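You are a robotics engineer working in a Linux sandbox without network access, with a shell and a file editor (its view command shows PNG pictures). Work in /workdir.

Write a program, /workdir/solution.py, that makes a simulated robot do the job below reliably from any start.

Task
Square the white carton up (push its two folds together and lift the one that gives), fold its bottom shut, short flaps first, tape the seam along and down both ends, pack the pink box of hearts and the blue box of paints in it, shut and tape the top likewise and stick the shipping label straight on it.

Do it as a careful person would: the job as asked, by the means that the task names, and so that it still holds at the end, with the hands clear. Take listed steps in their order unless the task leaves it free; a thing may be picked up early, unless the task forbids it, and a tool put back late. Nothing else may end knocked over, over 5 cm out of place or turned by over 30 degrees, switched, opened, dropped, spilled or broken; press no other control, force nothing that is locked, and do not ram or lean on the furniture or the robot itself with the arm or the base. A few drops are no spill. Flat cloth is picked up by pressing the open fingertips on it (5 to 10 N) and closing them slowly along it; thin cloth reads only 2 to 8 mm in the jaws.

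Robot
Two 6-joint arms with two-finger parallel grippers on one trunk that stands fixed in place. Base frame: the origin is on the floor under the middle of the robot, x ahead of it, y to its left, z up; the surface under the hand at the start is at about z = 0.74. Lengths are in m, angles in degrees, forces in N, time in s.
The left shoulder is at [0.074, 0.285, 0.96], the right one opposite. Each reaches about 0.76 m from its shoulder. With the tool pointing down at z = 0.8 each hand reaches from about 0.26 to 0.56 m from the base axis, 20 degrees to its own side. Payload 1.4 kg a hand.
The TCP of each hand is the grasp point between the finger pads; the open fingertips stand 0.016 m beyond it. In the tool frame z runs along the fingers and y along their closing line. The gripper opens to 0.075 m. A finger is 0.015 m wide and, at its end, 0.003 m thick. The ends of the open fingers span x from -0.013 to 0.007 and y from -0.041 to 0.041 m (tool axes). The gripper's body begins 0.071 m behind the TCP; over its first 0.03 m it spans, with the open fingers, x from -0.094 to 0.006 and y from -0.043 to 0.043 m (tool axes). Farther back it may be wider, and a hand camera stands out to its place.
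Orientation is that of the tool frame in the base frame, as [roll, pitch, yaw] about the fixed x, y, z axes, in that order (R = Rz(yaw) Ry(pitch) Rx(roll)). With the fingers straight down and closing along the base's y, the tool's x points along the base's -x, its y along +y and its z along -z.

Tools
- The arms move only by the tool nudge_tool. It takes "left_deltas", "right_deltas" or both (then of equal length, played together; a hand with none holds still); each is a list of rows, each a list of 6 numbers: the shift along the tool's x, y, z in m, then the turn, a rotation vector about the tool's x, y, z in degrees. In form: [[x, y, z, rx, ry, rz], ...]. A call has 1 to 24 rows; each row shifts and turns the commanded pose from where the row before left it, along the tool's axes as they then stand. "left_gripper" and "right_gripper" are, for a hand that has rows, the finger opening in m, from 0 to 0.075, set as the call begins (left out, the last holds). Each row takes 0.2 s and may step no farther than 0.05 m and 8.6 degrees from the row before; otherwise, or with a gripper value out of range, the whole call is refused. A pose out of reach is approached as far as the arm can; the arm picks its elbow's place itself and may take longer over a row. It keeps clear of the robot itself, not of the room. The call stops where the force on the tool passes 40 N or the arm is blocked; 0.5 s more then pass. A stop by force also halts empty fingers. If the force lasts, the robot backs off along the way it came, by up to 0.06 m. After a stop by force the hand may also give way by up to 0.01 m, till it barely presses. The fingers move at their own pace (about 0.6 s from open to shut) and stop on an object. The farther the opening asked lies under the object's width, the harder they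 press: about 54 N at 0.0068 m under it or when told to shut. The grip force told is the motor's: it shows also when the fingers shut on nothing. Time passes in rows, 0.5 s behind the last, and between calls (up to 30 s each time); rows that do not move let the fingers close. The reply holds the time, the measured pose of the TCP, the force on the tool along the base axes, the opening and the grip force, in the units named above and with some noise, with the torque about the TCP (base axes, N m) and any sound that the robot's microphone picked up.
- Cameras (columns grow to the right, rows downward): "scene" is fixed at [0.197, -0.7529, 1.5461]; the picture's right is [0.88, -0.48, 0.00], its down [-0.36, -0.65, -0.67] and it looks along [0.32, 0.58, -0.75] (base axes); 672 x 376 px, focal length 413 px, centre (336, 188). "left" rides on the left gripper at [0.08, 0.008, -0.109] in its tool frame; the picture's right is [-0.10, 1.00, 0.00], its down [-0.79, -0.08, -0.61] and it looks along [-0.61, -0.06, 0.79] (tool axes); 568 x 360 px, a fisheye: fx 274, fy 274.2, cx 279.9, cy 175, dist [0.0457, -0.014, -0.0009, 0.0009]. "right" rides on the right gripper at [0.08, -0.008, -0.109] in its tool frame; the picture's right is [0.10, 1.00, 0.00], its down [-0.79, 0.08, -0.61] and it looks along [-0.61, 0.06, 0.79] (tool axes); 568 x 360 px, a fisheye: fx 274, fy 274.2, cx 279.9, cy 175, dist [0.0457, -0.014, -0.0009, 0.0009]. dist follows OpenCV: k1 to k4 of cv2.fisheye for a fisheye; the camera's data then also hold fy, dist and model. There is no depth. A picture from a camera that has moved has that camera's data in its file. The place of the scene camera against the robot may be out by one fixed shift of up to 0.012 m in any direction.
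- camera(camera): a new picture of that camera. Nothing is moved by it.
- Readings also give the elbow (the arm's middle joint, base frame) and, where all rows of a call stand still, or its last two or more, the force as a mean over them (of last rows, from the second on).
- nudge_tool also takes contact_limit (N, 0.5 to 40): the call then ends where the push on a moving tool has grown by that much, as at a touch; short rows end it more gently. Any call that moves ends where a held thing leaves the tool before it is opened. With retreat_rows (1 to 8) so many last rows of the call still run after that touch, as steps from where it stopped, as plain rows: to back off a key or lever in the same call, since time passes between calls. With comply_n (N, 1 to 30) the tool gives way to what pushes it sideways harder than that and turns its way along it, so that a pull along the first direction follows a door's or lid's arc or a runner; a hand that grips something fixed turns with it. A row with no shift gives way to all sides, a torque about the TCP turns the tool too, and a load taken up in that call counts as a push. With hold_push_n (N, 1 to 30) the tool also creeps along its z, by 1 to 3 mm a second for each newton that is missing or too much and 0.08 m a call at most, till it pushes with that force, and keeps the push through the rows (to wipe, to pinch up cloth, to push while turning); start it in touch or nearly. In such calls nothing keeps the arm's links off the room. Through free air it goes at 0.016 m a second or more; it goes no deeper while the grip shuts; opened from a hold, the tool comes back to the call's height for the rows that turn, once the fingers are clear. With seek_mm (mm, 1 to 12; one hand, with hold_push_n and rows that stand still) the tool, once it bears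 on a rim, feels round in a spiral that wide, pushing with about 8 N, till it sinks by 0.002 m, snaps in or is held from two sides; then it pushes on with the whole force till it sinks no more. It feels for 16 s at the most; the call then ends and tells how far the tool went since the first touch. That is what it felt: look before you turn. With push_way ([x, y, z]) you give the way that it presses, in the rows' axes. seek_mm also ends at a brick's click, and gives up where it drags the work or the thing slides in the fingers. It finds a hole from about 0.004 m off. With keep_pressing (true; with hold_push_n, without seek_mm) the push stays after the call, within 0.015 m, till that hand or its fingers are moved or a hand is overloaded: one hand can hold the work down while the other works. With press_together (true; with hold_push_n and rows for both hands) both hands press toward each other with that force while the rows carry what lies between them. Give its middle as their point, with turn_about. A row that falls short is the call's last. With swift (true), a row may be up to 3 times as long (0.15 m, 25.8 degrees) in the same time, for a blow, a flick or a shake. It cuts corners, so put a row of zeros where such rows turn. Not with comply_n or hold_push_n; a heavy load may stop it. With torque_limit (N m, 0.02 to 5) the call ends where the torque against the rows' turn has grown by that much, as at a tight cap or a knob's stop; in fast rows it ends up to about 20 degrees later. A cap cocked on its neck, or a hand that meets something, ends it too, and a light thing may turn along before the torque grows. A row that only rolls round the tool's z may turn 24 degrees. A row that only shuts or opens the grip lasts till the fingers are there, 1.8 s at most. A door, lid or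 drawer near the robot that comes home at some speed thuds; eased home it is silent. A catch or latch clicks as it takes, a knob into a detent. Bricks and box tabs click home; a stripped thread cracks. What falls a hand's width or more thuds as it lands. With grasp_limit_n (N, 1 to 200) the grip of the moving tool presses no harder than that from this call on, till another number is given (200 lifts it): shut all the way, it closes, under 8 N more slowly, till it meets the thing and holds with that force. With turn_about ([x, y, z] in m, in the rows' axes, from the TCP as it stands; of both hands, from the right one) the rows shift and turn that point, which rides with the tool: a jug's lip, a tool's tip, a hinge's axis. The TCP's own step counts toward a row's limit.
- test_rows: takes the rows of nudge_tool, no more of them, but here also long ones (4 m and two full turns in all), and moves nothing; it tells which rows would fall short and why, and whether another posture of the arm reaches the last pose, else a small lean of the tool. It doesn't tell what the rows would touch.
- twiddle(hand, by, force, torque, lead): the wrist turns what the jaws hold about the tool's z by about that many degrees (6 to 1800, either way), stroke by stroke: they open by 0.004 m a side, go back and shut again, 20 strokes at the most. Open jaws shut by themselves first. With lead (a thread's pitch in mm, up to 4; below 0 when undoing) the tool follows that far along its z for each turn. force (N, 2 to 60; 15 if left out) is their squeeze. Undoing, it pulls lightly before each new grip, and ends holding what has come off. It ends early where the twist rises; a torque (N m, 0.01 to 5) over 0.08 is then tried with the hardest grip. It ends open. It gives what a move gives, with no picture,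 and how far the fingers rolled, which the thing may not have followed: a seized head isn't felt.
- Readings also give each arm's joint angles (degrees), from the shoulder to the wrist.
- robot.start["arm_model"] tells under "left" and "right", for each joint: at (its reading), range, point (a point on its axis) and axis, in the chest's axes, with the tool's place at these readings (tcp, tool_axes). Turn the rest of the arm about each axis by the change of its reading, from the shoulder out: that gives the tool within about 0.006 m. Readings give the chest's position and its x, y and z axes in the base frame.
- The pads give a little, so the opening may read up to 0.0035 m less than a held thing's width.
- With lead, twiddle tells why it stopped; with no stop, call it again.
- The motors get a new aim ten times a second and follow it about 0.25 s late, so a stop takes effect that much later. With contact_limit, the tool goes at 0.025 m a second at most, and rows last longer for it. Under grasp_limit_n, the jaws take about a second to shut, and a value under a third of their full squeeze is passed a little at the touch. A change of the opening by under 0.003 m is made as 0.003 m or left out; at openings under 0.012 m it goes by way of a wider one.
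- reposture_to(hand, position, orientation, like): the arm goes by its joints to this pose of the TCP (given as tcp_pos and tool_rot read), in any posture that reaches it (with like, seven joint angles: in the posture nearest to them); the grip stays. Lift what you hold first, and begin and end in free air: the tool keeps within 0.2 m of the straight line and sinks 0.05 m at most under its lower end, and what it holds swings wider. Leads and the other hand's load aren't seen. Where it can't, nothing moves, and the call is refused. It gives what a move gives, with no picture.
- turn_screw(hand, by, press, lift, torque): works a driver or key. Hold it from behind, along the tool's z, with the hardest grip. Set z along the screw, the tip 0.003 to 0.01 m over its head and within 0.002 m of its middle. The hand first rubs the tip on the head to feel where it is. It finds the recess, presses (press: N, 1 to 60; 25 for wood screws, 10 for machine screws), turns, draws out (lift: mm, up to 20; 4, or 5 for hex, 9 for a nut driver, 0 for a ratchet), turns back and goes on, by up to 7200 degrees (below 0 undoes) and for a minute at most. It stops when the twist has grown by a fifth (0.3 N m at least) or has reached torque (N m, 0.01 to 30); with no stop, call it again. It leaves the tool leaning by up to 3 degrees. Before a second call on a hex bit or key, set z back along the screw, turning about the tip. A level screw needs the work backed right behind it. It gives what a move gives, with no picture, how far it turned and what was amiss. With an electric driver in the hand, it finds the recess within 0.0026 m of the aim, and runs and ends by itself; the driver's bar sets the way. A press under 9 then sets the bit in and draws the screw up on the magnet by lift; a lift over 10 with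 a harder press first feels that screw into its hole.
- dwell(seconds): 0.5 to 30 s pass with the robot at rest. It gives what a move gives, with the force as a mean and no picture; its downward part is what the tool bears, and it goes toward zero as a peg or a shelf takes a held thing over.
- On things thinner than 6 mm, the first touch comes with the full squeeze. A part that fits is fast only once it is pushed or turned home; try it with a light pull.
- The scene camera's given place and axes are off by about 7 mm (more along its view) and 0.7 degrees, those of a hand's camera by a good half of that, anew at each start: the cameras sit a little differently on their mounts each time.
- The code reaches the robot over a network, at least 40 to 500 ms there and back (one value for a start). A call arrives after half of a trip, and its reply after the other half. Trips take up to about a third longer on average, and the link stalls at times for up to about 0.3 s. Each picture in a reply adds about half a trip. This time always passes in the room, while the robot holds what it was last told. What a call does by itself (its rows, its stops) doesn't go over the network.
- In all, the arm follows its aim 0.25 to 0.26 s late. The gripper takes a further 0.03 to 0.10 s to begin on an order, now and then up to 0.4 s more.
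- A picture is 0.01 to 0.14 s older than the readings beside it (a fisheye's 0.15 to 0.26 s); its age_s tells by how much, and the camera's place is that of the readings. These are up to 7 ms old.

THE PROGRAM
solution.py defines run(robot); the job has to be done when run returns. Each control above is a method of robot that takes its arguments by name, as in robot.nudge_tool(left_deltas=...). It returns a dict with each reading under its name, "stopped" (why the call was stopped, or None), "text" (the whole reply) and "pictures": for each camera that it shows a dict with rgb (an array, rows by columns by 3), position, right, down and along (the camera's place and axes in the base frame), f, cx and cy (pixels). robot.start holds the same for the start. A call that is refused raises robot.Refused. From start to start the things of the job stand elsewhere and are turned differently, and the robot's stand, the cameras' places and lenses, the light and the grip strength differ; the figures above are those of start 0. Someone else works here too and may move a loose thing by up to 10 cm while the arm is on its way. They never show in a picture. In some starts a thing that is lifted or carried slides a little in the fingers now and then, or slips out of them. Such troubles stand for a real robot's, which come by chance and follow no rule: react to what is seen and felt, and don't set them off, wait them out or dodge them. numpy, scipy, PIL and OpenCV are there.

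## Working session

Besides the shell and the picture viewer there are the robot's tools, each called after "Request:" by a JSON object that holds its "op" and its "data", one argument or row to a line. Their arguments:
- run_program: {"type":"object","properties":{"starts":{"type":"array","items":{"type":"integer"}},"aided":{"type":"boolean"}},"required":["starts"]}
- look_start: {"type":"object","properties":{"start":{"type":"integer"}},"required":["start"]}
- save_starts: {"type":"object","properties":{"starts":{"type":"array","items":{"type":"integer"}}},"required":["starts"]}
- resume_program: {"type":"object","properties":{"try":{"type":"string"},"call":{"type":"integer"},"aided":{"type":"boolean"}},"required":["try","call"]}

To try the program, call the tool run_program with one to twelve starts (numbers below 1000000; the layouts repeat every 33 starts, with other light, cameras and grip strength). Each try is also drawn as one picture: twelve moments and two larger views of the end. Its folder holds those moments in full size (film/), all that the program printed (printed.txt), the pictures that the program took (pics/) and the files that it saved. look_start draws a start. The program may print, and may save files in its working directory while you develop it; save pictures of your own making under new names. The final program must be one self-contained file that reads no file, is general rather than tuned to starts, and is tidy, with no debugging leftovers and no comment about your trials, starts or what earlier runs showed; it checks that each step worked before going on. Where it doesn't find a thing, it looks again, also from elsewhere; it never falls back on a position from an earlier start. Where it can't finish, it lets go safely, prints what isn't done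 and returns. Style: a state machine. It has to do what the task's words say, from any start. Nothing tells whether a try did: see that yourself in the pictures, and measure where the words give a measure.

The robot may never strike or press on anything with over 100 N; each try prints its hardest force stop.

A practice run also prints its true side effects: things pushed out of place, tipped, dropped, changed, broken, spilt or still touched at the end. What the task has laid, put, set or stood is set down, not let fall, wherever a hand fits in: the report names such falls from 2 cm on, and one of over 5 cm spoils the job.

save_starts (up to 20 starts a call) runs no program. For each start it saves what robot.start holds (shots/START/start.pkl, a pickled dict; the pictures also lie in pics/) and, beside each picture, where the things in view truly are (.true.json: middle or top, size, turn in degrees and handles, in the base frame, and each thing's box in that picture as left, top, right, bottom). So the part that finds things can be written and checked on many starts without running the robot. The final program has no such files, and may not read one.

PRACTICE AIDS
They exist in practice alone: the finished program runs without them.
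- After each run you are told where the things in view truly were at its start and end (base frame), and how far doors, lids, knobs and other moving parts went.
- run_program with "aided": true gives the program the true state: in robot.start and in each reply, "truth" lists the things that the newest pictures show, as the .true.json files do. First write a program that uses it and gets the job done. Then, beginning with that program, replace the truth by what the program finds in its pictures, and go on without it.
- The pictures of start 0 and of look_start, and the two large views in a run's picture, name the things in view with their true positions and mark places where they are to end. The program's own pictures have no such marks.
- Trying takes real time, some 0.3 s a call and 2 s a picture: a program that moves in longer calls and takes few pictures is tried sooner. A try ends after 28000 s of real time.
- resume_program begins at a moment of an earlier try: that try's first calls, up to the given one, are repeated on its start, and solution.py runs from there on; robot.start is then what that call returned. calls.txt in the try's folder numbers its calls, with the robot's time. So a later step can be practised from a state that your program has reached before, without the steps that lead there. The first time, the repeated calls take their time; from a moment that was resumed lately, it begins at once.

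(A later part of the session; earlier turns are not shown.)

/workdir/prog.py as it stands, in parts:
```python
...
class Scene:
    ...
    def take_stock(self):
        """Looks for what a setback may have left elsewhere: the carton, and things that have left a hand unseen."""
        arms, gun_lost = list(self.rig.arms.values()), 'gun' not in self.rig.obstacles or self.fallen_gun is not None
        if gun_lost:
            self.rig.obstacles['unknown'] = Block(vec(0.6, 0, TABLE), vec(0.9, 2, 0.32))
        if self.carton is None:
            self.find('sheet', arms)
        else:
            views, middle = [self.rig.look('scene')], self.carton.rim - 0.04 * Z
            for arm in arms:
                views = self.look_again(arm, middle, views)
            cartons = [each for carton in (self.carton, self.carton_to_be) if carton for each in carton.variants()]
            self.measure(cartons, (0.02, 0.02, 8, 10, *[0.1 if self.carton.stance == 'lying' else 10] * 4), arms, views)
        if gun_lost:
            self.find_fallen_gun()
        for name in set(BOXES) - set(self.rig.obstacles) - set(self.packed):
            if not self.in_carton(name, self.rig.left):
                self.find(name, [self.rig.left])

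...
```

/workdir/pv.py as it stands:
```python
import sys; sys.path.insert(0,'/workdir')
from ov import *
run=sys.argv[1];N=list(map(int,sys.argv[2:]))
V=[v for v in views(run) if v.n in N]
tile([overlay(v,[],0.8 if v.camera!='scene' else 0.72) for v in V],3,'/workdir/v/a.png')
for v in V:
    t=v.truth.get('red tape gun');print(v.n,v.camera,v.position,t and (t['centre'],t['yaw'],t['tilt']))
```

```bash
cd /workdir && n=$(grep -n "SETBACK" runs/106_start71/log.txt | head -1 | cut -d: -f1); sed -n "$((n-10)),$((n+150))p" runs/106_start71/log.txt | grep -v "fit \|pic \|look_again" | cut -c1-210 | sed 's/[LRBF]b=90 //g' | head -64
```

```text
#436 810s fold_long_flaps/long_flaps:2382 l e[2 0 22] 1d F[2 -2 -4] R13 g50 L46/4 r e[-5 0 1] 2d F[1 1 -3] R5 g50 BW=93 Lt=75 Rt=102 |536 -72 792 y-88 t90
#437 812s fold_long_flaps/long_flaps:2383 l e[1 0 23] 1d F[1 0 -7] R10 g50 r e[-4 0 1] 2d F[2 1 -8] R11 g50 BW=93 Lt=76 Rt=103 |536 -72 792 y-88 t90
#438 813s fold_long_flaps/long_flaps:2384 l e[4 -1 23] 2d F[-1 0 -6] R13 g22 L53/4 r e[2 -1 1] 1d F[1 0 -6] R10 g22 BW=93 Bt=6 Lt=76 Rt=102 |536 -73 792 y-88 t90
#439 815s fold_long_flaps/long_flaps:2387 l e[3 -1 16] 1d F[0 0 -8] R10 g22 L55/5 r e[2 0 0] 1d F[1 1 -8] R9 g22 BW=92 Bt=10 Ft=5 Lt=82 Rt=103 |536 -73 792 y-88 t90
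#440 817s fold_long_flaps/long_flaps:2387 l e[0 5 3] 2d F[0 -2 -8] R8 g28 L52/5 r e[6 0 -2] 3d F[0 0 -8] R10 g28 BW=92 Bt=21 Ft=20 Lt=103 Rt=103 |539 -67 792 y-85 t90
#441 819s fold_long_flaps/long_flaps:2387 l e[0 4 1] 1d F[4 -5 -12] R11 g32 L67/5 r e[6 0 -2] 3d F[0 0 -7] R11 g32 BW=92 Bt=33 Ft=33 Lt=101 Rt=101 |539 -67 792 y-85 t90
#442 820s fold_long_flaps/long_flaps:2387 l e[0 3 3] 1d F[3 -4 -11] R11 g32 L72/7 r e[5 2 -1] 2d F[0 -1 -7] R10 g32 BW=92 Bt=46 Ft=46 Lt=100 Rt=99 |539 -67 792 y-85 t90
#443 823s fold_long_flaps/long_flaps:2387 l e[10 2 11] 4d F[-2 1 0] R3 g26 L81/9 r e[-1 6 5] 6d F[1 1 0] R4 g22 L44/10 BW=92 Bt=57 Ft=60 Lt=94 Rt=94 |540 -66 792 y-86 t88 >> ['stopped in row 5 (right hand
#444 825s fold_long_flaps/long_flaps:2387 l e[8 1 11] 3d F[4 -3 -1] R3 g26 L84/12 r e[0 5 3] 2d F[0 2 0] R4 g26 BW=92 Bt=58 Ft=59 Lt=94 Rt=97 |541 -66 792 y-85 t90 >> ['stopped in row 6 (left hand): the h
#445 827s fold_long_flaps/long_flaps:2387 l e[8 1 11] 3d F[4 -3 -1] R2 g26 L84/12 r e[0 5 3] 2d F[0 2 0] R4 g26 BW=92 Bt=58 Ft=59 Lt=94 Rt=97 |541 -66 792 y-85 t90 >> ['stopped in row 7 (right hand): the 
!! SETBACK Setback stopped in row 7 (right hand): the held thing left the tool; the commanded pose is now the measured one [('fold_long_flaps', 2797), ('long_flaps', 2387), ('move', 543), ('after_stop', 567), (
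== #445 827s recover
#446 829s recover/draw_back:592 l e[-1 1 -4] 1d F[0 0 0] R2 g26 r e[0 3 10] 2d F[0 0 -2] R2 g50 BW=92 Bt=43 Ft=58 Lt=92 Rt=94 |541 -66 792 y-85 t90
#447 831s draw_back/step_clear:609 l e[-15 -8 -19] 6d F[1 4 4] R7 g26 q[19 30 128 -32 39 -111] c[18 27 129 -33 39 -114] T[3 -5 -4] BW=92 Bt=38 Ft=54 Lt=90 Rt=88 |527 -19 797 y-75 t92
#448 832s draw_back/step_clear:609 r e[3 -3 0] 1d F[-1 1 0] R5 g50 BW=92 Bt=31 Ft=54 Lt=90 Rt=88 |529 -15 798 y-75 t92
#449 834s draw_back/step_clear:609 l e[-3 -1 -11] 3d F[0 1 3] R4 g25 BW=92 Bt=31 Ft=32 Lt=88 Rt=88 |517 8 841 y-80 t111
#450 835s draw_back/step_clear:609 r e[2 -1 -4] 1d F[-1 0 1] R1 g50 BW=92 Bt=31 Ft=32 Lt=88 Rt=88 |517 8 840 y-80 t111
#451 837s draw_back/step_clear:609 l e[-3 1 -8] 3d F[1 0 1] R2 g25 BW=92 Bt=31 Ft=27 Lt=88 Rt=88 |524 10 793 y-79 t90
#452 838s draw_back/step_clear:609 r e[3 0 -6] 1d F[-1 -1 1] R3 g50 BW=92 Bt=31 Ft=27 Lt=88 Rt=88 |524 10 793 y-79 t90
#453 839s draw_back/step_clear:609 r e[3 0 -6] 1d F[-1 -1 1] R1 g50 BW=92 Bt=31 Ft=27 Lt=88 Rt=88 |524 10 793 y-79 t90
#455 847s recover:2936 l e[-7 -1 -4] 4d F[2 0 2] R2 g25 r e[-3 -2 -3] 1d F[0 1 2] R4 g50 BW=92 Bt=31 Ft=27 Lt=88 Rt=88 |524 10 793 y-79 t90
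== #461 859s close_carton
== #461 859s place_carton
#463 870s shift/tumble:2259 l e[-4 2 -3] 1d F[1 -1 0] R2 g0 BW=92 Bt=31 Ft=27 Lt=88 Rt=88 |524 10 793 y-79 t90
#465 877s shift/tumble:2259 r e[2 -3 -1] 1d F[1 1 0] R3 g0 BW=92 Bt=31 Ft=27 Lt=88 Rt=88 |524 10 793 y-79 t90
#466 878s shift/tumble:2260 l e[-5 2 -4] 2d F[2 -2 2] R2 g0 r e[2 -2 -1] 1d F[1 1 1] R4 g0 BW=92 Bt=31 Ft=27 Lt=88 Rt=88 |524 10 793 y-79 t90
#467 880s shift/tumble:2260 l e[-1 0 1] 0d F[1 -1 2] R3 g0 r e[-2 -2 -3] 0d F[0 1 1] R3 g0 BW=92 Bt=31 Ft=27 Lt=88 Rt=88 |524 10 793 y-79 t90
#468 881s shift/tumble:2262 l e[-2 0 1] 1d F[3 -5 1] R6 g0 r e[-2 -3 -2] 2d F[0 6 0] R8 g0 BW=92 Bt=31 Ft=27 Lt=88 Rt=88 |524 10 792 y-79 t90
#469 882s shift/tumble:2262 l e[-2 -1 1] 1d F[3 -8 2] R8 g0 r e[-1 -3 -2] 1d F[-1 9 1] R9 g0 BW=92 Bt=31 Ft=27 Lt=88 Rt=88 |525 11 792 y-79 t90
#470 884s shift/tumble:2267 l e[-4 0 -9] 2d F[2 -7 3] R7 g0 r e[-7 0 -15] 3d F[1 8 2] R8 g0 BW=92 Bt=31 Ft=27 Lt=88 Rt=88 |522 10 792 y-80 t90
#471 886s shift/tumble:2269 l e[-2 0 -5] 1d F[0 -7 2] R8 g0 r e[-6 1 -11] 2d F[1 8 2] R9 g0 BW=92 Bt=31 Ft=27 Lt=88 Rt=88 |530 -75 805 y-89 t95
#472 887s shift/tumble:2271 l e[-2 0 -3] 1d F[1 -8 2] R5 g0 r e[-1 0 -6] 1d F[-1 7 2] R6 g0 BW=92 Bt=31 Ft=27 Lt=88 Rt=88 |532 -74 805 y-87 t95
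#473 889s shift/tumble:2271 l e[-1 -1 11] 3d F[1 -8 -1] R12 g0 r e[4 -1 5] 1d F[-1 8 0] R7 g0 BW=92 Bt=31 Ft=27 Lt=88 Rt=88 |533 -74 792 y-86 t90
#474 890s shift/tumble:2272 l e[-8 2 -11] 3d F[1 -1 3] R4 g0 r e[1 -2 -1] 1d F[0 1 0] R4 g0 BW=92 Bt=31 Ft=27 Lt=88 Rt=88 |533 -74 793 y-86 t90
#475 892s shift/tumble:2273 l e[-5 0 -7] 2d F[1 0 2] R3 g0 r e[-1 -2 -3] 0d F[0 1 0] R2 g0 BW=92 Bt=31 Ft=27 Lt=88 Rt=88 |533 -74 793 y-86 t90
#477 900s look_from_above/hover:2338 l e[-6 3 -8] 3d F[1 0 2] R5 g60 BW=92 Bt=31 Ft=27 Lt=88 Rt=88 |533 -74 793 y-86 t90
#478 905s look_from_above/hover:2338 r e[-1 -1 -5] 1d F[-1 0 1] R4 g60 BW=92 Bt=31 Ft=27 Lt=88 Rt=88 |533 -74 793 y-86 t90
== #481 905s close_carton
== #481 905s fold_short_flaps
#482 907s short_flaps/hover:2338 l e[-2 1 -1] 1d F[1 0 0] R4 g60 r e[0 1 -1] 0d F[0 0 0] R3 g60 BW=92 Bt=31 Ft=27 Lt=88 Rt=88 |533 -74 793 y-86 t90
#483 908s fold_short_flaps/short_flaps:2346 r e[-3 -1 -4] 0d F[-1 0 1] R1 g60 BW=92 Bt=31 Ft=27 Lt=88 Rt=88 |531 -76 793 y-87 t90
#484 910s fold_short_flaps/short_flaps:2346 r e[2 1 3] 0d F[0 0 0] R3 g60 BW=92 Bt=31 Ft=27 Lt=88 Rt=88 |531 -76 793 y-87 t90
#485 911s fold_short_flaps/short_flaps:2347 r e[2 1 3] 0d F[0 0 0] R2 g0 BW=92 Bt=31 Ft=27 Lt=88 Rt=88 |531 -76 793 y-87 t90
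#486 912s fold_short_flaps/short_flaps:2348 r e[-6 -2 -6] 1d F[0 0 -2] R1 g0 BW=92 Bt=31 Ft=27 Lt=88 Rt=88 |531 -76 793 y-87 t90
#487 914s short_flaps/push_flap:2322 l e[1 -1 -4] 1d F[0 0 2] R2 g60 BW=92 Bt=31 Ft=27 Lt=88 Rt=88 |531 -76 793 y-87 t90
#488 916s short_flaps/push_flap:2324 l e[-8 -16 -6] 3d F[0 0 2] R5 g60 r e[-5 12 -1] 3d F[1 1 -3] R2 g0 G39/35/35/31 BW=92 Bt=31 Ft=27 Lt=88 Rt=88 |531 -76 793 y-87 t90
#489 918s short_flaps/push_flap:2324 l e[-6 6 -7] 2d F[1 0 -1] R4 g60 r e[-1 0 -1] 1d F[0 0 -3] R2 g0 BW=92 Bt=28 Ft=27 Lt=88 Rt=88 |531 -76 793 y-87 t90
#490 919s short_flaps/push_flap:2324 l e[6 5 20] 1d F[2 -1 -9] R16 g59 L52/4 r e[-2 -4 -2] 1d F[0 0 -2] R1 g0 BW=92 Bt=34 Ft=26 Lt=95 Rt=88 |532 -76 792 y-87 t90
#491 921s short_flaps/push_flap:2326 l e[-6 7 -18] 4d F[0 0 5] R2 g60 q[37 37 74 39 88 48] c[37 34 75 38 89 48] T[-1 0 -2] r e[-3 0 -3] 1d F[0 0 -2] R1 g0 BW=92 Bt=31 Ft=25 Lt=88 Rt=88 |531 -76 793 y-87 t90
#492 924s fold_short_flaps/short_flaps:2351 l e[-2 0 -3] 1d F[0 1 2] R2 g0 BW=92 Bt=31 Ft=25 Lt=88 Rt=88 |531 -76 793 y-87 t90
#493 925s fold_short_flaps/short_flaps:2352 l e[-6 0 -6] 1d F[0 1 3] R4 g0 BW=92 Bt=31 Ft=25 Lt=88 Rt=88 |531 -76 793 y-87 t90
#494 927s fold_short_flaps/short_flaps:2353 r e[0 -3 -4] 1d F[-1 1 2] R2 g60 BW=92 Bt=31 Ft=25 Lt=88 Rt=88 |531 -76 793 y-87 t90
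#495 928s short_flaps/push_flap:2322 r e[1 1 -2] 1d F[0 0 1] R1 g60 BW=92 Bt=31 Ft=25 Lt=88 Rt=88 |531 -76 793 y-87 t90
#496 930s short_flaps/push_flap:2324 l e[1 -6 4] 2d F[1 -2 0] R3 g0 r e[-4 15 -7] 3d F[-1 1 0] R4 g60 BW=92 Bt=31 Ft=25 Lt=88 Rt=88 |533 -85 793 y-89 t90
#497 932s short_flaps/push_flap:2324 l e[4 -3 3] 1d F[0 0 0] R2 g0 r e[4 -1 -2] 1d F[-2 0 -1] R4 g60 BW=92 Bt=31 Ft=25 Lt=88 Rt=88 |533 -85 793 y-89 t90
#498 934s short_flaps/push_flap:2324 l e[1 2 0] 1d F[0 0 1] R1 g0 r e[20 -2 19] 5d F[-2 -1 -6] R11 g60 L61/5 BW=92 Bt=40 Ft=25 Lt=88 Rt=94 |532 -86 793 y-89 t90
#499 936s short_flaps/push_flap:2326 l e[-1 -1 0] 1d F[1 0 -1] R2 g0 r e[2 -2 -3] 1d F[-1 0 1] R1 g60 BW=92 Bt=31 Ft=25 Lt=88 Rt=88 |531 -87 793 y-89 t90
#500 938s fold_short_flaps/short_flaps:2355 l e[-7 3 -11] 3d F[1 0 2] R2 g0 r e[-1 -2 -2] 1d F[0 0 1] R2 g60 BW=92 Bt=31 Ft=25 Lt=88 Rt=88 |531 -87 793 y-89 t90
!! SETBACK Setback a short flap has not stayed folded [('fold_short_flaps', 2793)]
== #503 938s recover
#504 940s recover/draw_back:592 l e[-3 0 -1] 1d F[1 0 0] R3 g24 r e[0 0 0] 0d F[0 0 0] R0 g60 BW=92 Bt=31 Ft=25 Lt=88 Rt=88 |531 -87 793 y-89 t90
#505 942s draw_back/step_clear:609 r e[0 1 -1] 0d F[0 0 0] R2 g60 BW=92 Bt=31 Ft=25 Lt=88 Rt=88 |531 -87 793 y-89 t90
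#506 945s recover:2936 l e[-3 3 1] 3d F[2 -1 0] R2 g24 r e[-3 2 -2] 1d F[0 0 1] R3 g60 BW=92 Bt=31 Ft=25 Lt=88 Rt=88 |531 -87 793 y-89 t90
== #511 953s close_carton
```

```bash
cd /workdir && cat src/d_fitting.py | sed -n 1,110p; sed -n 1,106p src/e_things.py
```

```text
# ---------------------------------------------------------------- fitting shapes to pictures

# For each colour, mixes of red, green and blue of which one is higher on the thing than round it.
CONTRAST = {'white': [(-0.6, 0, 1.2)], 'red': [(0.6, -1.2, 0.6)], 'blue': [(-0.6, 0, 0.6)],
            'red and grey': [(0.6, -1.2, 0.6), (-0.6, 0, 1.2)], 'card': [(-0.6, 0, 1.2), (0.2, 0.3, 0), (-0.15, -0.2, 0)]}
WELL_SEEN, PLAINLY_SEEN = 0.6, 0.7


def likeness(view, colour):
    """How much each pixel looks like a colour, from 0 to 1."""
    red, green, blue = np.moveaxis(cv2.GaussianBlur(view.rgb.astype(np.float32), (0, 0), 0.7) + 6, -1, 0)
    warm, cool = np.log(red / green), np.log(blue / green)

    def over(value, limit, width):
        return np.clip((value - limit) / width + 0.5, 0, 1)

    grey = over(0.15, np.maximum(np.abs(warm), np.abs(cool)), 0.08) * over(0.2, warm - cool, 0.1)
    rosy = over(warm + cool, 0.22, 0.15) * over(warm, 0.1, 0.1) * over(red, 60, 20)
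    sky = over(cool - warm, 0.5, 0.2) * over(blue, 60, 20)
    return {'white': grey * over(green, 95, 30), 'red': rosy, 'blue': sky,
            'tape': over(warm - cool, 0.95, 0.3) * over(-0.3, cool, 0.2),
            'dark': over(100, np.maximum(red, green), 30) * over(0.3, np.abs(warm - cool), 0.2),
            'wood': over(warm - cool, 0.24, 0.1) * over(-0.1, cool, 0.08) * over(warm, 0.03, 0.06)}[colour]


def fused(views, image, points):
    """The mean of an image of each view at points, over the views that show them, and the weight of that mean."""
    total, weight = np.zeros((2, *points.shape[:-1]), np.float32)
    for view in views:
        pixels = view.project(points)
        shown = view.sample(view.free, pixels) * np.float32(unit(view.position - points)[..., 2] ** 2)
        total += shown * view.sample(image(view), pixels)
        weight += shown
    return total / np.maximum(weight, 1e-3), weight


def search(views, layers, reach, allowed, bearings=range(0, 180, 5)):
    """The place (x, y, bearing) on the table where all layers of a pattern show best.

    A layer is a colour, a height, and a function that tells where (along, across) the colour is to be (above 0)
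    and not to be (below 0).
    """
    step = 0.003
    grid, rim = table_grid(0, step), int(reach / step)
    rows, columns = np.nonzero(allowed(grid))
    grid = grid[max(rows.min() - rim, 0):rows.max() + rim, max(columns.min() - rim, 0):columns.max() + rim]
    barred = ~allowed(grid)
    seen = [fused(views, lambda view: likeness(view, colour), grid + z * Z) for colour, z, _ in layers]
    offsets = step * np.arange(-rim, rim + 1)
    patch, best = np.stack(np.meshgrid(offsets, offsets), -1), (-np.inf, None)
    for bearing in bearings:
        along, across = np.moveaxis(patch @ turn(Z, bearing)[:2, :2], -1, 0)
        score = 1
        for (share, weight), (_, _, pattern) in zip(seen, layers):
            sign = np.sign(np.float32(pattern(along, across)))
            kernel = sign / np.float32(np.where(sign > 0, (sign > 0).sum(), max((sign < 0).sum(), 1)))
            image = 0.3 + (share - 0.3) * np.minimum(weight * 5, 1)
            score = score * np.maximum(cv2.filter2D(image, -1, kernel), 0)
        score[barred] = -1
        if score.max() > best[0]:
            best = score.max(), vec(*grid.reshape(-1, 3)[score.argmax(), :2], bearing)
    return best[1]


def within(along, across, length, width):
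    return (np.abs(along) < length / 2) & (np.abs(across) < width / 2)


def rectangle(length, width, rim=0.016):
    return lambda along, across: (2.0 * within(along, across, length, width)
                                  - within(along, across, length + 2 * rim, width + 2 * rim))


def quad(middle, half_side, rise):
    return [middle - half_side, middle + half_side, middle + half_side + rise, middle - half_side + rise]


def box_faces(low, high):
    corners = np.array(list(product(*zip(low, high))), float)
    return corners[[[0, 1, 3, 2], [4, 5, 7, 6], [0, 1, 5, 4], [2, 3, 7, 6], [0, 2, 6, 4], [1, 3, 7, 5]]]


def disc_faces(middle, radius):
    rim = middle + radius * np.array([heading(angle) for angle in range(0, 390, 15)])
    return np.array([[middle, *rim[k:k + 3]] for k in range(0, 24, 2)])


def posed(faces, place):
    return faces @ turn(Z, place[2]).T + at_height(place, 0)


def meets(faces, origin, rays):
    """How far along each ray the first of some four-cornered faces is met."""
    sides = np.roll(faces, -1, 1) - faces
    normals = unit(np.cross(faces[:, 2] - faces[:, 0], faces[:, 3] - faces[:, 1]))
    inward = np.cross(normals[:, None], sides)
    with np.errstate(divide='ignore', invalid='ignore'):
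        depth = ((faces[:, 0] - origin) * normals).sum(1) / (rays @ normals.T)
        depths_inside = ((origin - faces) * inward).sum(-1) + depth[..., None] * np.einsum('nc,fkc->nfk', rays, inward)
    return np.where((depths_inside >= -1e-9).all(-1) & (depth > 0), depth, np.inf).min(1)


def edge_points(faces, counts):
    edge = np.repeat(np.arange(len(counts)), counts)
    share = (np.arange(len(edge)) - np.repeat(np.cumsum(counts) - counts, counts) + 0.5) / counts[edge]
    starts, ends = faces.reshape(-1, 3)[edge], np.roll(faces, -1, 1).reshape(-1, 3)[edge]
    return starts + (ends - starts) * share[:, None], unit(ends - starts)



# ---------------------------------------------------------------- the things

LENGTH, WIDTH, HEIGHT, CARD = 0.2, 0.14, 0.1, 0.0035
LONG_FLAP, SHORT_FLAP = 0.07, 0.066
SHEET = vec(LENGTH + WIDTH + CARD, HEIGHT + 2 * LONG_FLAP, 0.011)
BOXES = {'pink box': (vec(0.115, 0.055, 0.04), 'red'), 'blue box': (vec(0.12, 0.048, 0.035), 'blue')}
PACKING_ORDER = list(BOXES)
LABEL = vec(0.1, 0.06, 0)
FEEDER = vec(0.12, 0.118, 0.075)
FEEDER_BEHIND_LABEL, LABEL_HEIGHT = 0.033, TABLE + FEEDER[2]

# The gun's frame has its origin where the handle is gripped, x toward the roller and z up as it lies.
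GUN_HEIGHT = TABLE + 0.029
GUN_ROLLER, GUN_ROLL = vec(0.192, -0.029, 0), vec(0.088, 0.0275, 0)
GUN_HANDLE = box_faces((-0.1, -0.0105, -0.015), (0.027, 0.0105, 0.015))
GUN_PLATE = np.insert([[(0.012, -0.015), (0.116, -0.025), (0.116, 0.041), (0.012, 0.041)],
                       [(0.116, -0.025), (0.187, -0.038), (0.196, -0.029), (0.116, 0.041)]], 2, -0.029, 2)
GUN_FACES = np.vstack([GUN_HANDLE, disc_faces(GUN_ROLL + 0.025 * Z, 0.037)])
GUN_UNDERSIDE = np.vstack([GUN_HANDLE, disc_faces(GUN_ROLL - 0.025 * Z, 0.037), GUN_PLATE])
GUN_HULL = np.vstack([*GUN_HANDLE[:2], *(disc_faces(middle + z * Z, radius)[:, 1] for z in (-0.029, 0.027)
                                        for middle, radius in ((GUN_ROLL, 0.051), (GUN_ROLLER, 0.014)))])
GUN_RESTS = vec((0, 0), (-3, 180), (-21, -90), (47, -90), (-6, 90))  # pitch and roll: on either side, or on an edge


def block_at(place, size, shift=ZERO):
    """The block of a thing that stands on the table, reaching down into it."""
    return Block(at_height(place, TABLE + size[2] - 0.2) + turn(Z, place[2]) @ shift, at_height(size, 0.4), place[2])


def outline(size):
    """Points round a footprint."""
    faces = box_faces((*-size[:2] / 2, 0), (*size[:2] / 2, TABLE - 0.1))[-1:]
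    return np.vstack([faces[0], edge_points(faces, np.full(4, 7))[0]])


def anywhere(points):
    return (np.abs(points[..., 1] + 0.1) < 0.65) & (points[..., 0] < 0.78)


def near(place, distance):
    return lambda points: norm(points[..., :2] - place[:2]) < distance


def sheet_shape(place):
    """The two upper panels of the flat carton."""
    left, crease, right = vec(-SHEET[0] / 2, 0, 0.006), vec(WIDTH - SHEET[0] / 2, 0, 0.011), vec(SHEET[0] / 2, 0, 0.011)
    half = SHEET[1] / 2 * Y
    return posed(np.array([quad(left, half, crease - left), quad(crease, half, right - crease)]) + TABLE * Z, place)


def find_sheet(views, allowed, last):
    """The flat carton's middle, and the bearing from its short upper panel to its long one."""
    slit = np.array([(u, w * side, TABLE + 0.01) for u in np.linspace(-0.036, -0.024, 9)
                     for w in np.linspace(0.06, 0.11, 10) for side in (1, -1)])

    def slit_darkness(found):
        points = posed(slit, found.state)
        shades = [view.sample(view.rgb, view.project(points))[view.shows(points), 1] for view in views]
        return np.mean([1 - np.percentile(s, 15) / np.percentile(s, 85) for s in shades if len(s) > 40] or 0)

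    guess = search(views, [('white', TABLE + 0.01, rectangle(*SHEET[:2], 0.03))], 0.25, allowed)
    fits = [best_fit(sheet_shape, [guess, last], (0.01, 0.01, 4), views, 'white')]
    fits.append(fit(sheet_shape, fits[0].state - np.sign(fits[0].state[2] + 90) * 180 * Z, (0.01, 0.01, 4), views, 'white'))
    return max(fits, key=slit_darkness)


def box_shape(size):
    return lambda place: posed(box_faces((*-size[:2] / 2, TABLE), (*size[:2] / 2, TABLE + size[2])), place)


def find_box(name, views, allowed, last):
    """A box with its white label up; one that has fallen may show a plain face instead."""
    size, colour = BOXES[name]

    def border(along, across):
        return rectangle(*size[:2] + 0.004, 0.03)(along, across) - 2 * within(along, across, *size[:2] - 0.012)

    def found(size, layers):
        return best_fit(box_shape(size), [search(views, layers, 0.1, allowed), last], (0.008, 0.008, 8), views, colour)

    fits = [found(size, [(colour, TABLE + size[2] - 0.002, border),
                         ('white', TABLE + size[2], rectangle(*size[:2] - 0.014, 0.008))])]
    if fits[0].support < WELL_SEEN:
        fits += [found(each, [(colour, TABLE + each[2], rectangle(*each[:2], 0.03))]) for each in (size, size[[0, 2, 1]])]
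    return max(fits, key=lambda each: each.support)


def gun_shape(place):
    return posed(GUN_FACES + GUN_HEIGHT * Z, place)


def find_gun(views, allowed, last):
    def core(along, across):
        radius = np.hypot(along - GUN_ROLL[0], across - GUN_ROLL[1])
        return 2.0 * (radius < 0.036) - (radius < 0.054)

    layers = [('red', GUN_HEIGHT + 0.026, core),
              ('red', GUN_HEIGHT + 0.012, lambda along, across: rectangle(0.12, 0.026)(along + 0.038, across))]
    guess = search(views, layers, 0.15, allowed, range(0, 360, 5))
    return best_fit(gun_shape, [guess, last], (0.008, 0.008, 5), views, 'red')


def gun_pose(state):
    """The gun's origin and axes for (x, y, the gap under it, bearing, pitch, roll); the state may be a stack."""
```

```bash
cd /workdir && ./lg 455 461 106_start71 | cut -c1-130;  ./lg 478 481 106_start71 | cut -c1-130; ./lg 500 511 106_start71 | grep "fit\|==" | cut -c1-130; sed -n 110,182p src/d_fitting.py
```

```text
#455 847s recover:2936 l e[-7 -1 -4] 4d F[2 0 2] R2 g25 r e[-3 -2 -3] 1d F[0 1 2] R4 g50 BW=92 Rb=90 Bt=31 Ft=27 Lt=88 Rt=88 |524 
#457 look_again:1577 l e[-2 -4 -2] 2d F[1 -1 2] R1 g75 BW=92 Rb=90 Bt=31 Ft=27 Lt=88 Rt=88 |524 10 793 y-79 t90
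#460 look_again:1577 r e[2 -1 -1] 1d F[-2 -1 2] R3 g75 BW=92 Rb=90 Bt=31 Ft=27 Lt=88 Rt=88 |524 10 793 y-79 t90
   fit card slr s0.68 [443,-4,-79,93,-2,-1,4,-1] +- [0.3,0.6,0.3,0.5]
   fit card slr s0.29 [456,-69,-78,87,-12,61,5,-4] +- [0.6,1.0,0.4,1.1]
   fit card slr s0.26 [455,-69,-79,87,60,59,4,-8] +- [0.7,1.5,0.5,1.5]
   fit card slr s0.33 [455,-69,-79,88,85,85,27,35] +- [0.7,1.6,0.4,1.6]
   fit card slr s0.34 [455,-69,-79,88,88,88,27,44] +- [0.7,1.6,0.4,1.6]
   fit card slr s0.23 [455,-69,-79,88,90,90,90,86] +- [0.7,1.6,0.5,1.7]
   fit card slr s0.73 [443,-4,-79,93,-2,-6,27,-1] +- [0.3,0.6,0.3,0.5]
== #461 859s close_carton
== #461 859s place_carton
#478 hover:2338 r e[-1 -1 -5] 1d F[-1 0 1] R4 g60 BW=92 Lb=90 Bt=31 Ft=27 Lt=88 Rt=88 |533 -74 793 y-86 t90
   fit card slr s0.77 [451,-80,-87,92,1,2,30,0] +- [0.3,0.5,0.2,0.4]
== #481 905s close_carton
== #481 905s fold_short_flaps
   fit card slr s0.67 [450,-88,-90,92,64,58,-14,32] +- [0.4,0.6,0.3,0.5]
   fit card slr s0.75 [449,-88,-89,92,58,30,26,-18] +- [0.4,0.6,0.3,0.6]
== #503 938s recover
   fit card slr s0.60 [449,-88,-90,93,3,12,2,4] +- [0.3,0.5,0.3,0.5]
   fit card slr s0.63 [449,-88,-90,93,5,61,-4,34] +- [0.3,0.5,0.3,0.4]
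   fit card slr s0.66 [449,-88,-90,93,60,60,-1,33] +- [0.3,0.5,0.3,0.4]
   fit card slr s0.82 [449,-88,-90,93,85,85,28,33] +- [0.3,0.5,0.2,0.4]
   fit card slr s0.81 [449,-88,-90,93,87,87,28,34] +- [0.3,0.5,0.2,0.4]
   fit card slr s0.64 [449,-88,-90,93,89,90,93,80] +- [0.3,0.5,0.3,0.4]
== #511 953s close_carton
== #511 953s press_long_flaps


def outline_evidence(shape, state, spread, views, colour, reach):
    """Across each point of a shape's outline: how strong an edge shows, and how the state moves the point."""
    faces = shape(state)
    counts = np.ceil(norm(np.roll(faces, -1, 1) - faces).ravel() / 0.008).astype(int)
    points, tangents = edge_points(faces, counts)
    moved = np.array([(edge_points(shape(state + 0.01 * change), counts)[0] - points) * 100
                      for change in np.diag(spread)])
    offsets = np.linspace(-reach, reach, 49)
    strengths, slopes = [], []
    for view in views:
        rays = points - view.position
        inward = unit(np.cross(rays, tangents))
        ahead, behind = (np.isfinite(meets(faces, view.position, unit(rays + side * inward)))
                         for side in (0.0015, -0.0015))
        inward[behind] *= -1
        use = (ahead != behind) & view.shows(points) & view.shows(points - 0.004 * inward)
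        if not use.any():
            continue
        span = np.maximum(reach / 20, 1.2 * norm(rays[use]) / view.focal[0])[:, None]
        image = cv2.GaussianBlur(np.float32(view.rgb), (0, 0), 0.7)
        inner, outer = (view.project(points[use, None] + inward[use, None] * (offsets + side * span)[..., None])
                        for side in (1, -1))
        change = view.sample(image, inner) - view.sample(image, outer)
        rise = np.maximum((change @ np.float32(CONTRAST[colour]).T).max(-1) - 3, 0)
        rise *= view.sample(view.free, inner) * view.sample(view.free, outer)
        strengths.append(rise / (rise + 20))
        slopes.append((moved[:, use] * inward[use]).sum(-1).T)
    if not strengths:
        return np.zeros((0, len(offsets)), np.float32), np.zeros((0, len(state)))
    return np.float32(np.vstack(strengths)), np.vstack(slopes)


@dataclass
class Fit:
    """A shape's state, the share of its outline that shows there, and the doubt that is left in each number."""
    state: np.ndarray
    support: float
    doubt: np.ndarray


def fit(shape, guess, spread, views, colour):
    """Moves a shape, a function from a state to faces, until its outline lies on the pictures' edges."""
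    random = np.random.default_rng(0)
    state, spread = vec(*guess), vec(*spread)
    for reach in (0.036, 0.018, 0.008, 0.005):
        strength, slopes = outline_evidence(shape, state, spread, views, colour, reach)
        if len(strength) < 12:
            return Fit(state, 0.0, spread)
        smooth = cv2.GaussianBlur(strength, (0, 1), 2.0 if reach > 0.01 else 3.0)
        rows, steps = np.arange(len(smooth)), slopes * 24 / reach
        covariance = np.linalg.inv(steps.T @ steps / len(steps) / 8 ** 2 + np.eye(len(state)))
        change = np.zeros(len(state))
        for _ in range(9):
            tries = random.multivariate_normal(change, covariance, 300, method='eigh')
            tries[0] = change
            places = np.clip(24 + tries @ steps.T, 0, 47.99)
            cells, part = places.astype(int), places % 1
            score = (smooth[rows, cells] * (1 - part) + smooth[rows, cells + 1] * part).sum(1)
            score -= 0.5 * norm(tries + (state - guess) / spread) ** 2
            elite = tries[np.argsort(-score)[:25]]
            change, covariance = elite[:5].mean(0), 0.25 * covariance + 0.75 * np.atleast_2d(np.cov(elite.T))
        state = state + change * spread
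    found = cv2.dilate(strength, np.ones((1, 15)))[rows, np.clip(24 + steps @ change, 0, 48).astype(int)] > 0.35
    information = slopes[found].T @ slopes[found] / 0.004 ** 2 + np.eye(len(state))
    return Fit(state, found.mean(), spread * np.sqrt(np.diag(np.linalg.inv(information))))


def best_fit(shape, guesses, *arguments):
    return max((fit(shape, guess, *arguments) for guess in guesses if guess is not None), key=lambda each: each.support)
```

```bash
cd /workdir && ./lg 440 514 106_start78 | grep -v "fit card\|look_again:1577" | cut -c1-150 | head -70; grep "pic" runs/106_start78/log.txt | awk '{print $1,$3,$4}' | sed -n '/#43[3-9]/,$p' | tr '\n' ' ' | sed 's/look_again:1578//g; s/find_fallen_gun/ffg/g' | cut -c1-1200
```

```text
   fit red and grey rlsr s0.27 [588,23,0,19,-3,181] +- [1.6,0.9,0.0,0.5]
   fit red and grey rlsr s0.28 [553,-16,0,33,-12,179] +- [1.5,1.2,0.0,0.4]
   fit red and grey rlsrl s0.25 [563,7,0,20,-2,181] +- [0.8,0.6,0.0,0.4]
   fit red and grey rlsrl s0.23 [540,-23,0,37,11,183] +- [1.0,0.9,0.0,0.4]
   fit red and grey rlsrlr s0.24 [518,-14,0,18,-4,180] +- [1.2,0.7,0.0,0.4]
   fit red and grey rlsrlr s0.19 [509,-25,0,16,-19,171] +- [1.6,1.1,0.0,0.4]
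   fit red and grey rlsrlr s0.19 [596,-107,0,-13,-3,180] +- [0.7,0.6,0.0,0.5]
   fit red and grey rlsrlr s0.23 [599,-110,0,-8,-7,185] +- [0.6,0.6,0.0,0.4]
   fit red and grey rlsrlr s0.21 [599,-108,0,341,-2,180] +- [0.6,0.4,0.0,0.3]
   fit red and grey rlsrlr s0.23 [580,-95,0,334,7,181] +- [0.7,0.4,0.0,0.2]
!! SETBACK Setback the gun was not found [('recover',2937),('take_stock',1493),('find_fallen_gun',1510)]
== #461 1154s recover
#462 draw_back:592 l e[-1 -1 1] 0d F[0 0 0] R1 g75 r e[0 0 0] 0d F[0 0 0] R1 g75 BW=90 Bb=90 Fb=90 Lb=90 Rb=90 |371 -272 861 y-88 t90
#463 step_clear:609 l e[-1 -3 0] 0d F[-1 1 1] R2 g75 BW=90 Bb=90 Fb=90 Lb=90 Rb=90 |371 -272 861 y-88 t90
#464 1162s recover:2936 l e[-1 2 1] 0d F[0 0 -1] R3 g75 r e[-2 0 -1] 0d F[0 0 0] R3 g75 BW=90 Bb=90 Fb=90 Lb=90 Rb=90 |371 -272 861 y-88 t90
   fit red and grey rlsr s0.23 [562,7,0,20,-3,180] +- [1.5,0.7,0.0,0.4]
   fit red and grey rlsr s0.24 [580,-18,0,17,4,174] +- [1.1,0.6,0.0,0.3]
   fit red rlsr s0.83 [504,-57,0,108,-22,-90] +- [0.5,0.7,0.0,0.3]
   fit red rlsr s0.83 [505,-57,0,108,-21,-89] +- [0.5,0.7,0.0,0.4]
== #479 1201s fetch_gun
#481 carry_out:2041 l e[-1 -1 4] 0d F[2 1 -2] R2 g75 BW=90 Bb=90 Fb=90 Lb=90 Rb=90 |371 -272 861 y-88 t90
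#484 hover:1745 r e[1 4 1] 0d F[0 0 0] R3 g60 BW=90 Bb=90 Fb=90 Lb=90 Rb=90 |371 -273 861 y-88 t90
   fit red sr s0.60 [504,-62,0,109,-22,-89] +- [0.4,1.3,0.0,0.5]
   fit red sr s0.62 [504,-63,0,108,-18,-89] +- [0.5,1.4,0.0,0.5]
!! SETBACK Setback the gun is not seen under the hand [('fetch_gun',2829),('carry_out',2045)]
== #486 1228s recover
#487 draw_back:592 l e[1 -1 0] 0d F[0 0 0] R1 g75 r e[-1 1 0] 0d F[0 0 0] R2 g60 BW=90 Bb=90 Fb=90 Lb=90 Rb=90 |371 -273 861 y-88 t90
#488 step_clear:609 r e[1 -1 -1] 0d F[0 0 0] R2 g60 BW=90 Bb=90 Fb=90 Lb=90 Rb=90 |371 -273 861 y-88 t90
#489 step_clear:609 r e[0 -1 -4] 1d F[0 0 2] R1 g60 BW=90 Bb=90 Fb=90 Lb=90 Rb=90 |371 -273 861 y-88 t90
#490 step_clear:609 r e[-1 0 -4] 1d F[0 0 1] R2 g60 BW=90 Bb=90 Fb=90 Lb=90 Rb=90 |371 -273 861 y-88 t90
#491 1240s recover:2936 l e[-2 0 -1] 0d F[0 0 1] R4 g75 r e[0 -1 -2] 1d F[0 0 1] R3 g60 BW=90 Bb=90 Fb=90 Lb=90 Rb=90 |371 -273 861 y-88 t90
   fit red and grey rlsr s0.20 [845,-76,0,-68,46,-90] +- [1.5,0.9,0.0,1.0]
   fit red and grey rlsr s0.26 [828,-72,0,-74,49,-76] +- [1.3,1.1,0.0,1.4]
   fit red and grey rlsrl s0.20 [851,-147,0,279,47,-89] +- [1.0,0.9,0.0,0.7]
   fit red and grey rlsrl s0.18 [848,-150,0,271,62,-92] +- [1.6,1.2,0.0,2.1]
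   fit red and grey rlsrlr s0.19 [529,-112,0,2,-4,181] +- [0.9,0.8,0.0,0.5]
   fit red and grey rlsrlr s0.19 [555,-114,0,-1,-8,170] +- [0.9,0.8,0.0,0.7]
   fit red and grey rlsrlr s0.21 [601,-104,0,-19,-2,180] +- [0.6,0.5,0.0,0.3]
   fit red and grey rlsrlr s0.24 [600,-108,0,-12,-3,190] +- [0.6,0.6,0.0,0.4]
   fit red and grey rlsrlr s0.23 [600,-104,0,-18,-3,180] +- [0.5,0.5,0.0,0.3]
   fit red and grey rlsrlr s0.27 [610,-99,0,-40,-4,184] +- [0.6,0.4,0.0,0.3]
!! SETBACK Setback the gun was not found [('recover',2937),('take_stock',1493),('find_fallen_gun',1510)]
#436 scene recover/take_stock:1487 #438 left take_stock/ #440 right take_stock/ #442 left measure/ #444 right measure/ #445 scene take_stock/ffg:1500 #447 left ffg/ #449 right ffg/ #451 right ffg/ #453 left ffg/ #455 right ffg/ #457 left ffg/ #459 right ffg/ #461 left ffg/ #465 scene recover/take_stock:1487 #467 left take_stock/ #469 right take_stock/ #470 scene take_stock/ffg:1500 #473 left ffg/ #475 right ffg/ #477 right ffg/ #479 left ffg/ #485 scene carry_out/pictures:1573 #486 right carry_out/pictures:1573 #492 scene recover/take_stock:1487 #495 left take_stock/ #497 right take_stock/ #498 scene take_stock/ffg:1500 #500 left ffg/ #502 right ffg/ #504 right ffg/ #506 left ffg/ #508 right ffg/ #510 left ffg/ #512 right ffg/ #514 left ffg/ 
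```

```bash
cd /workdir && python3 pv.py 106_start78 470 473 475 477 479 486 498 500 502
```

```text
470 scene [ 0.225 -0.734  1.336] ([0.489, -0.007, 0.789], 108.0, 90)
473 left [0.485 0.124 1.11 ] ([0.489, -0.007, 0.789], 108.0, 90)
475 right [ 0.425 -0.05   1.168] ([0.489, -0.007, 0.789], 108.0, 90)
477 right [ 0.248 -0.085  1.105] ([0.489, -0.007, 0.789], 108.0, 90)
479 left [0.54  0.289 1.136] ([0.489, -0.007, 0.789], 108.0, 90)
486 right [ 0.542 -0.221  0.881] ([0.489, -0.007, 0.789], 108.0, 90)
498 scene [ 0.225 -0.734  1.336] ([0.489, -0.007, 0.789], 108.0, 90)
500 left [0.436 0.043 1.11 ] ([0.489, -0.007, 0.789], 108.0, 90)
502 right [ 0.342 -0.221  1.156] ([0.489, -0.007, 0.789], 108.0, 90)
```

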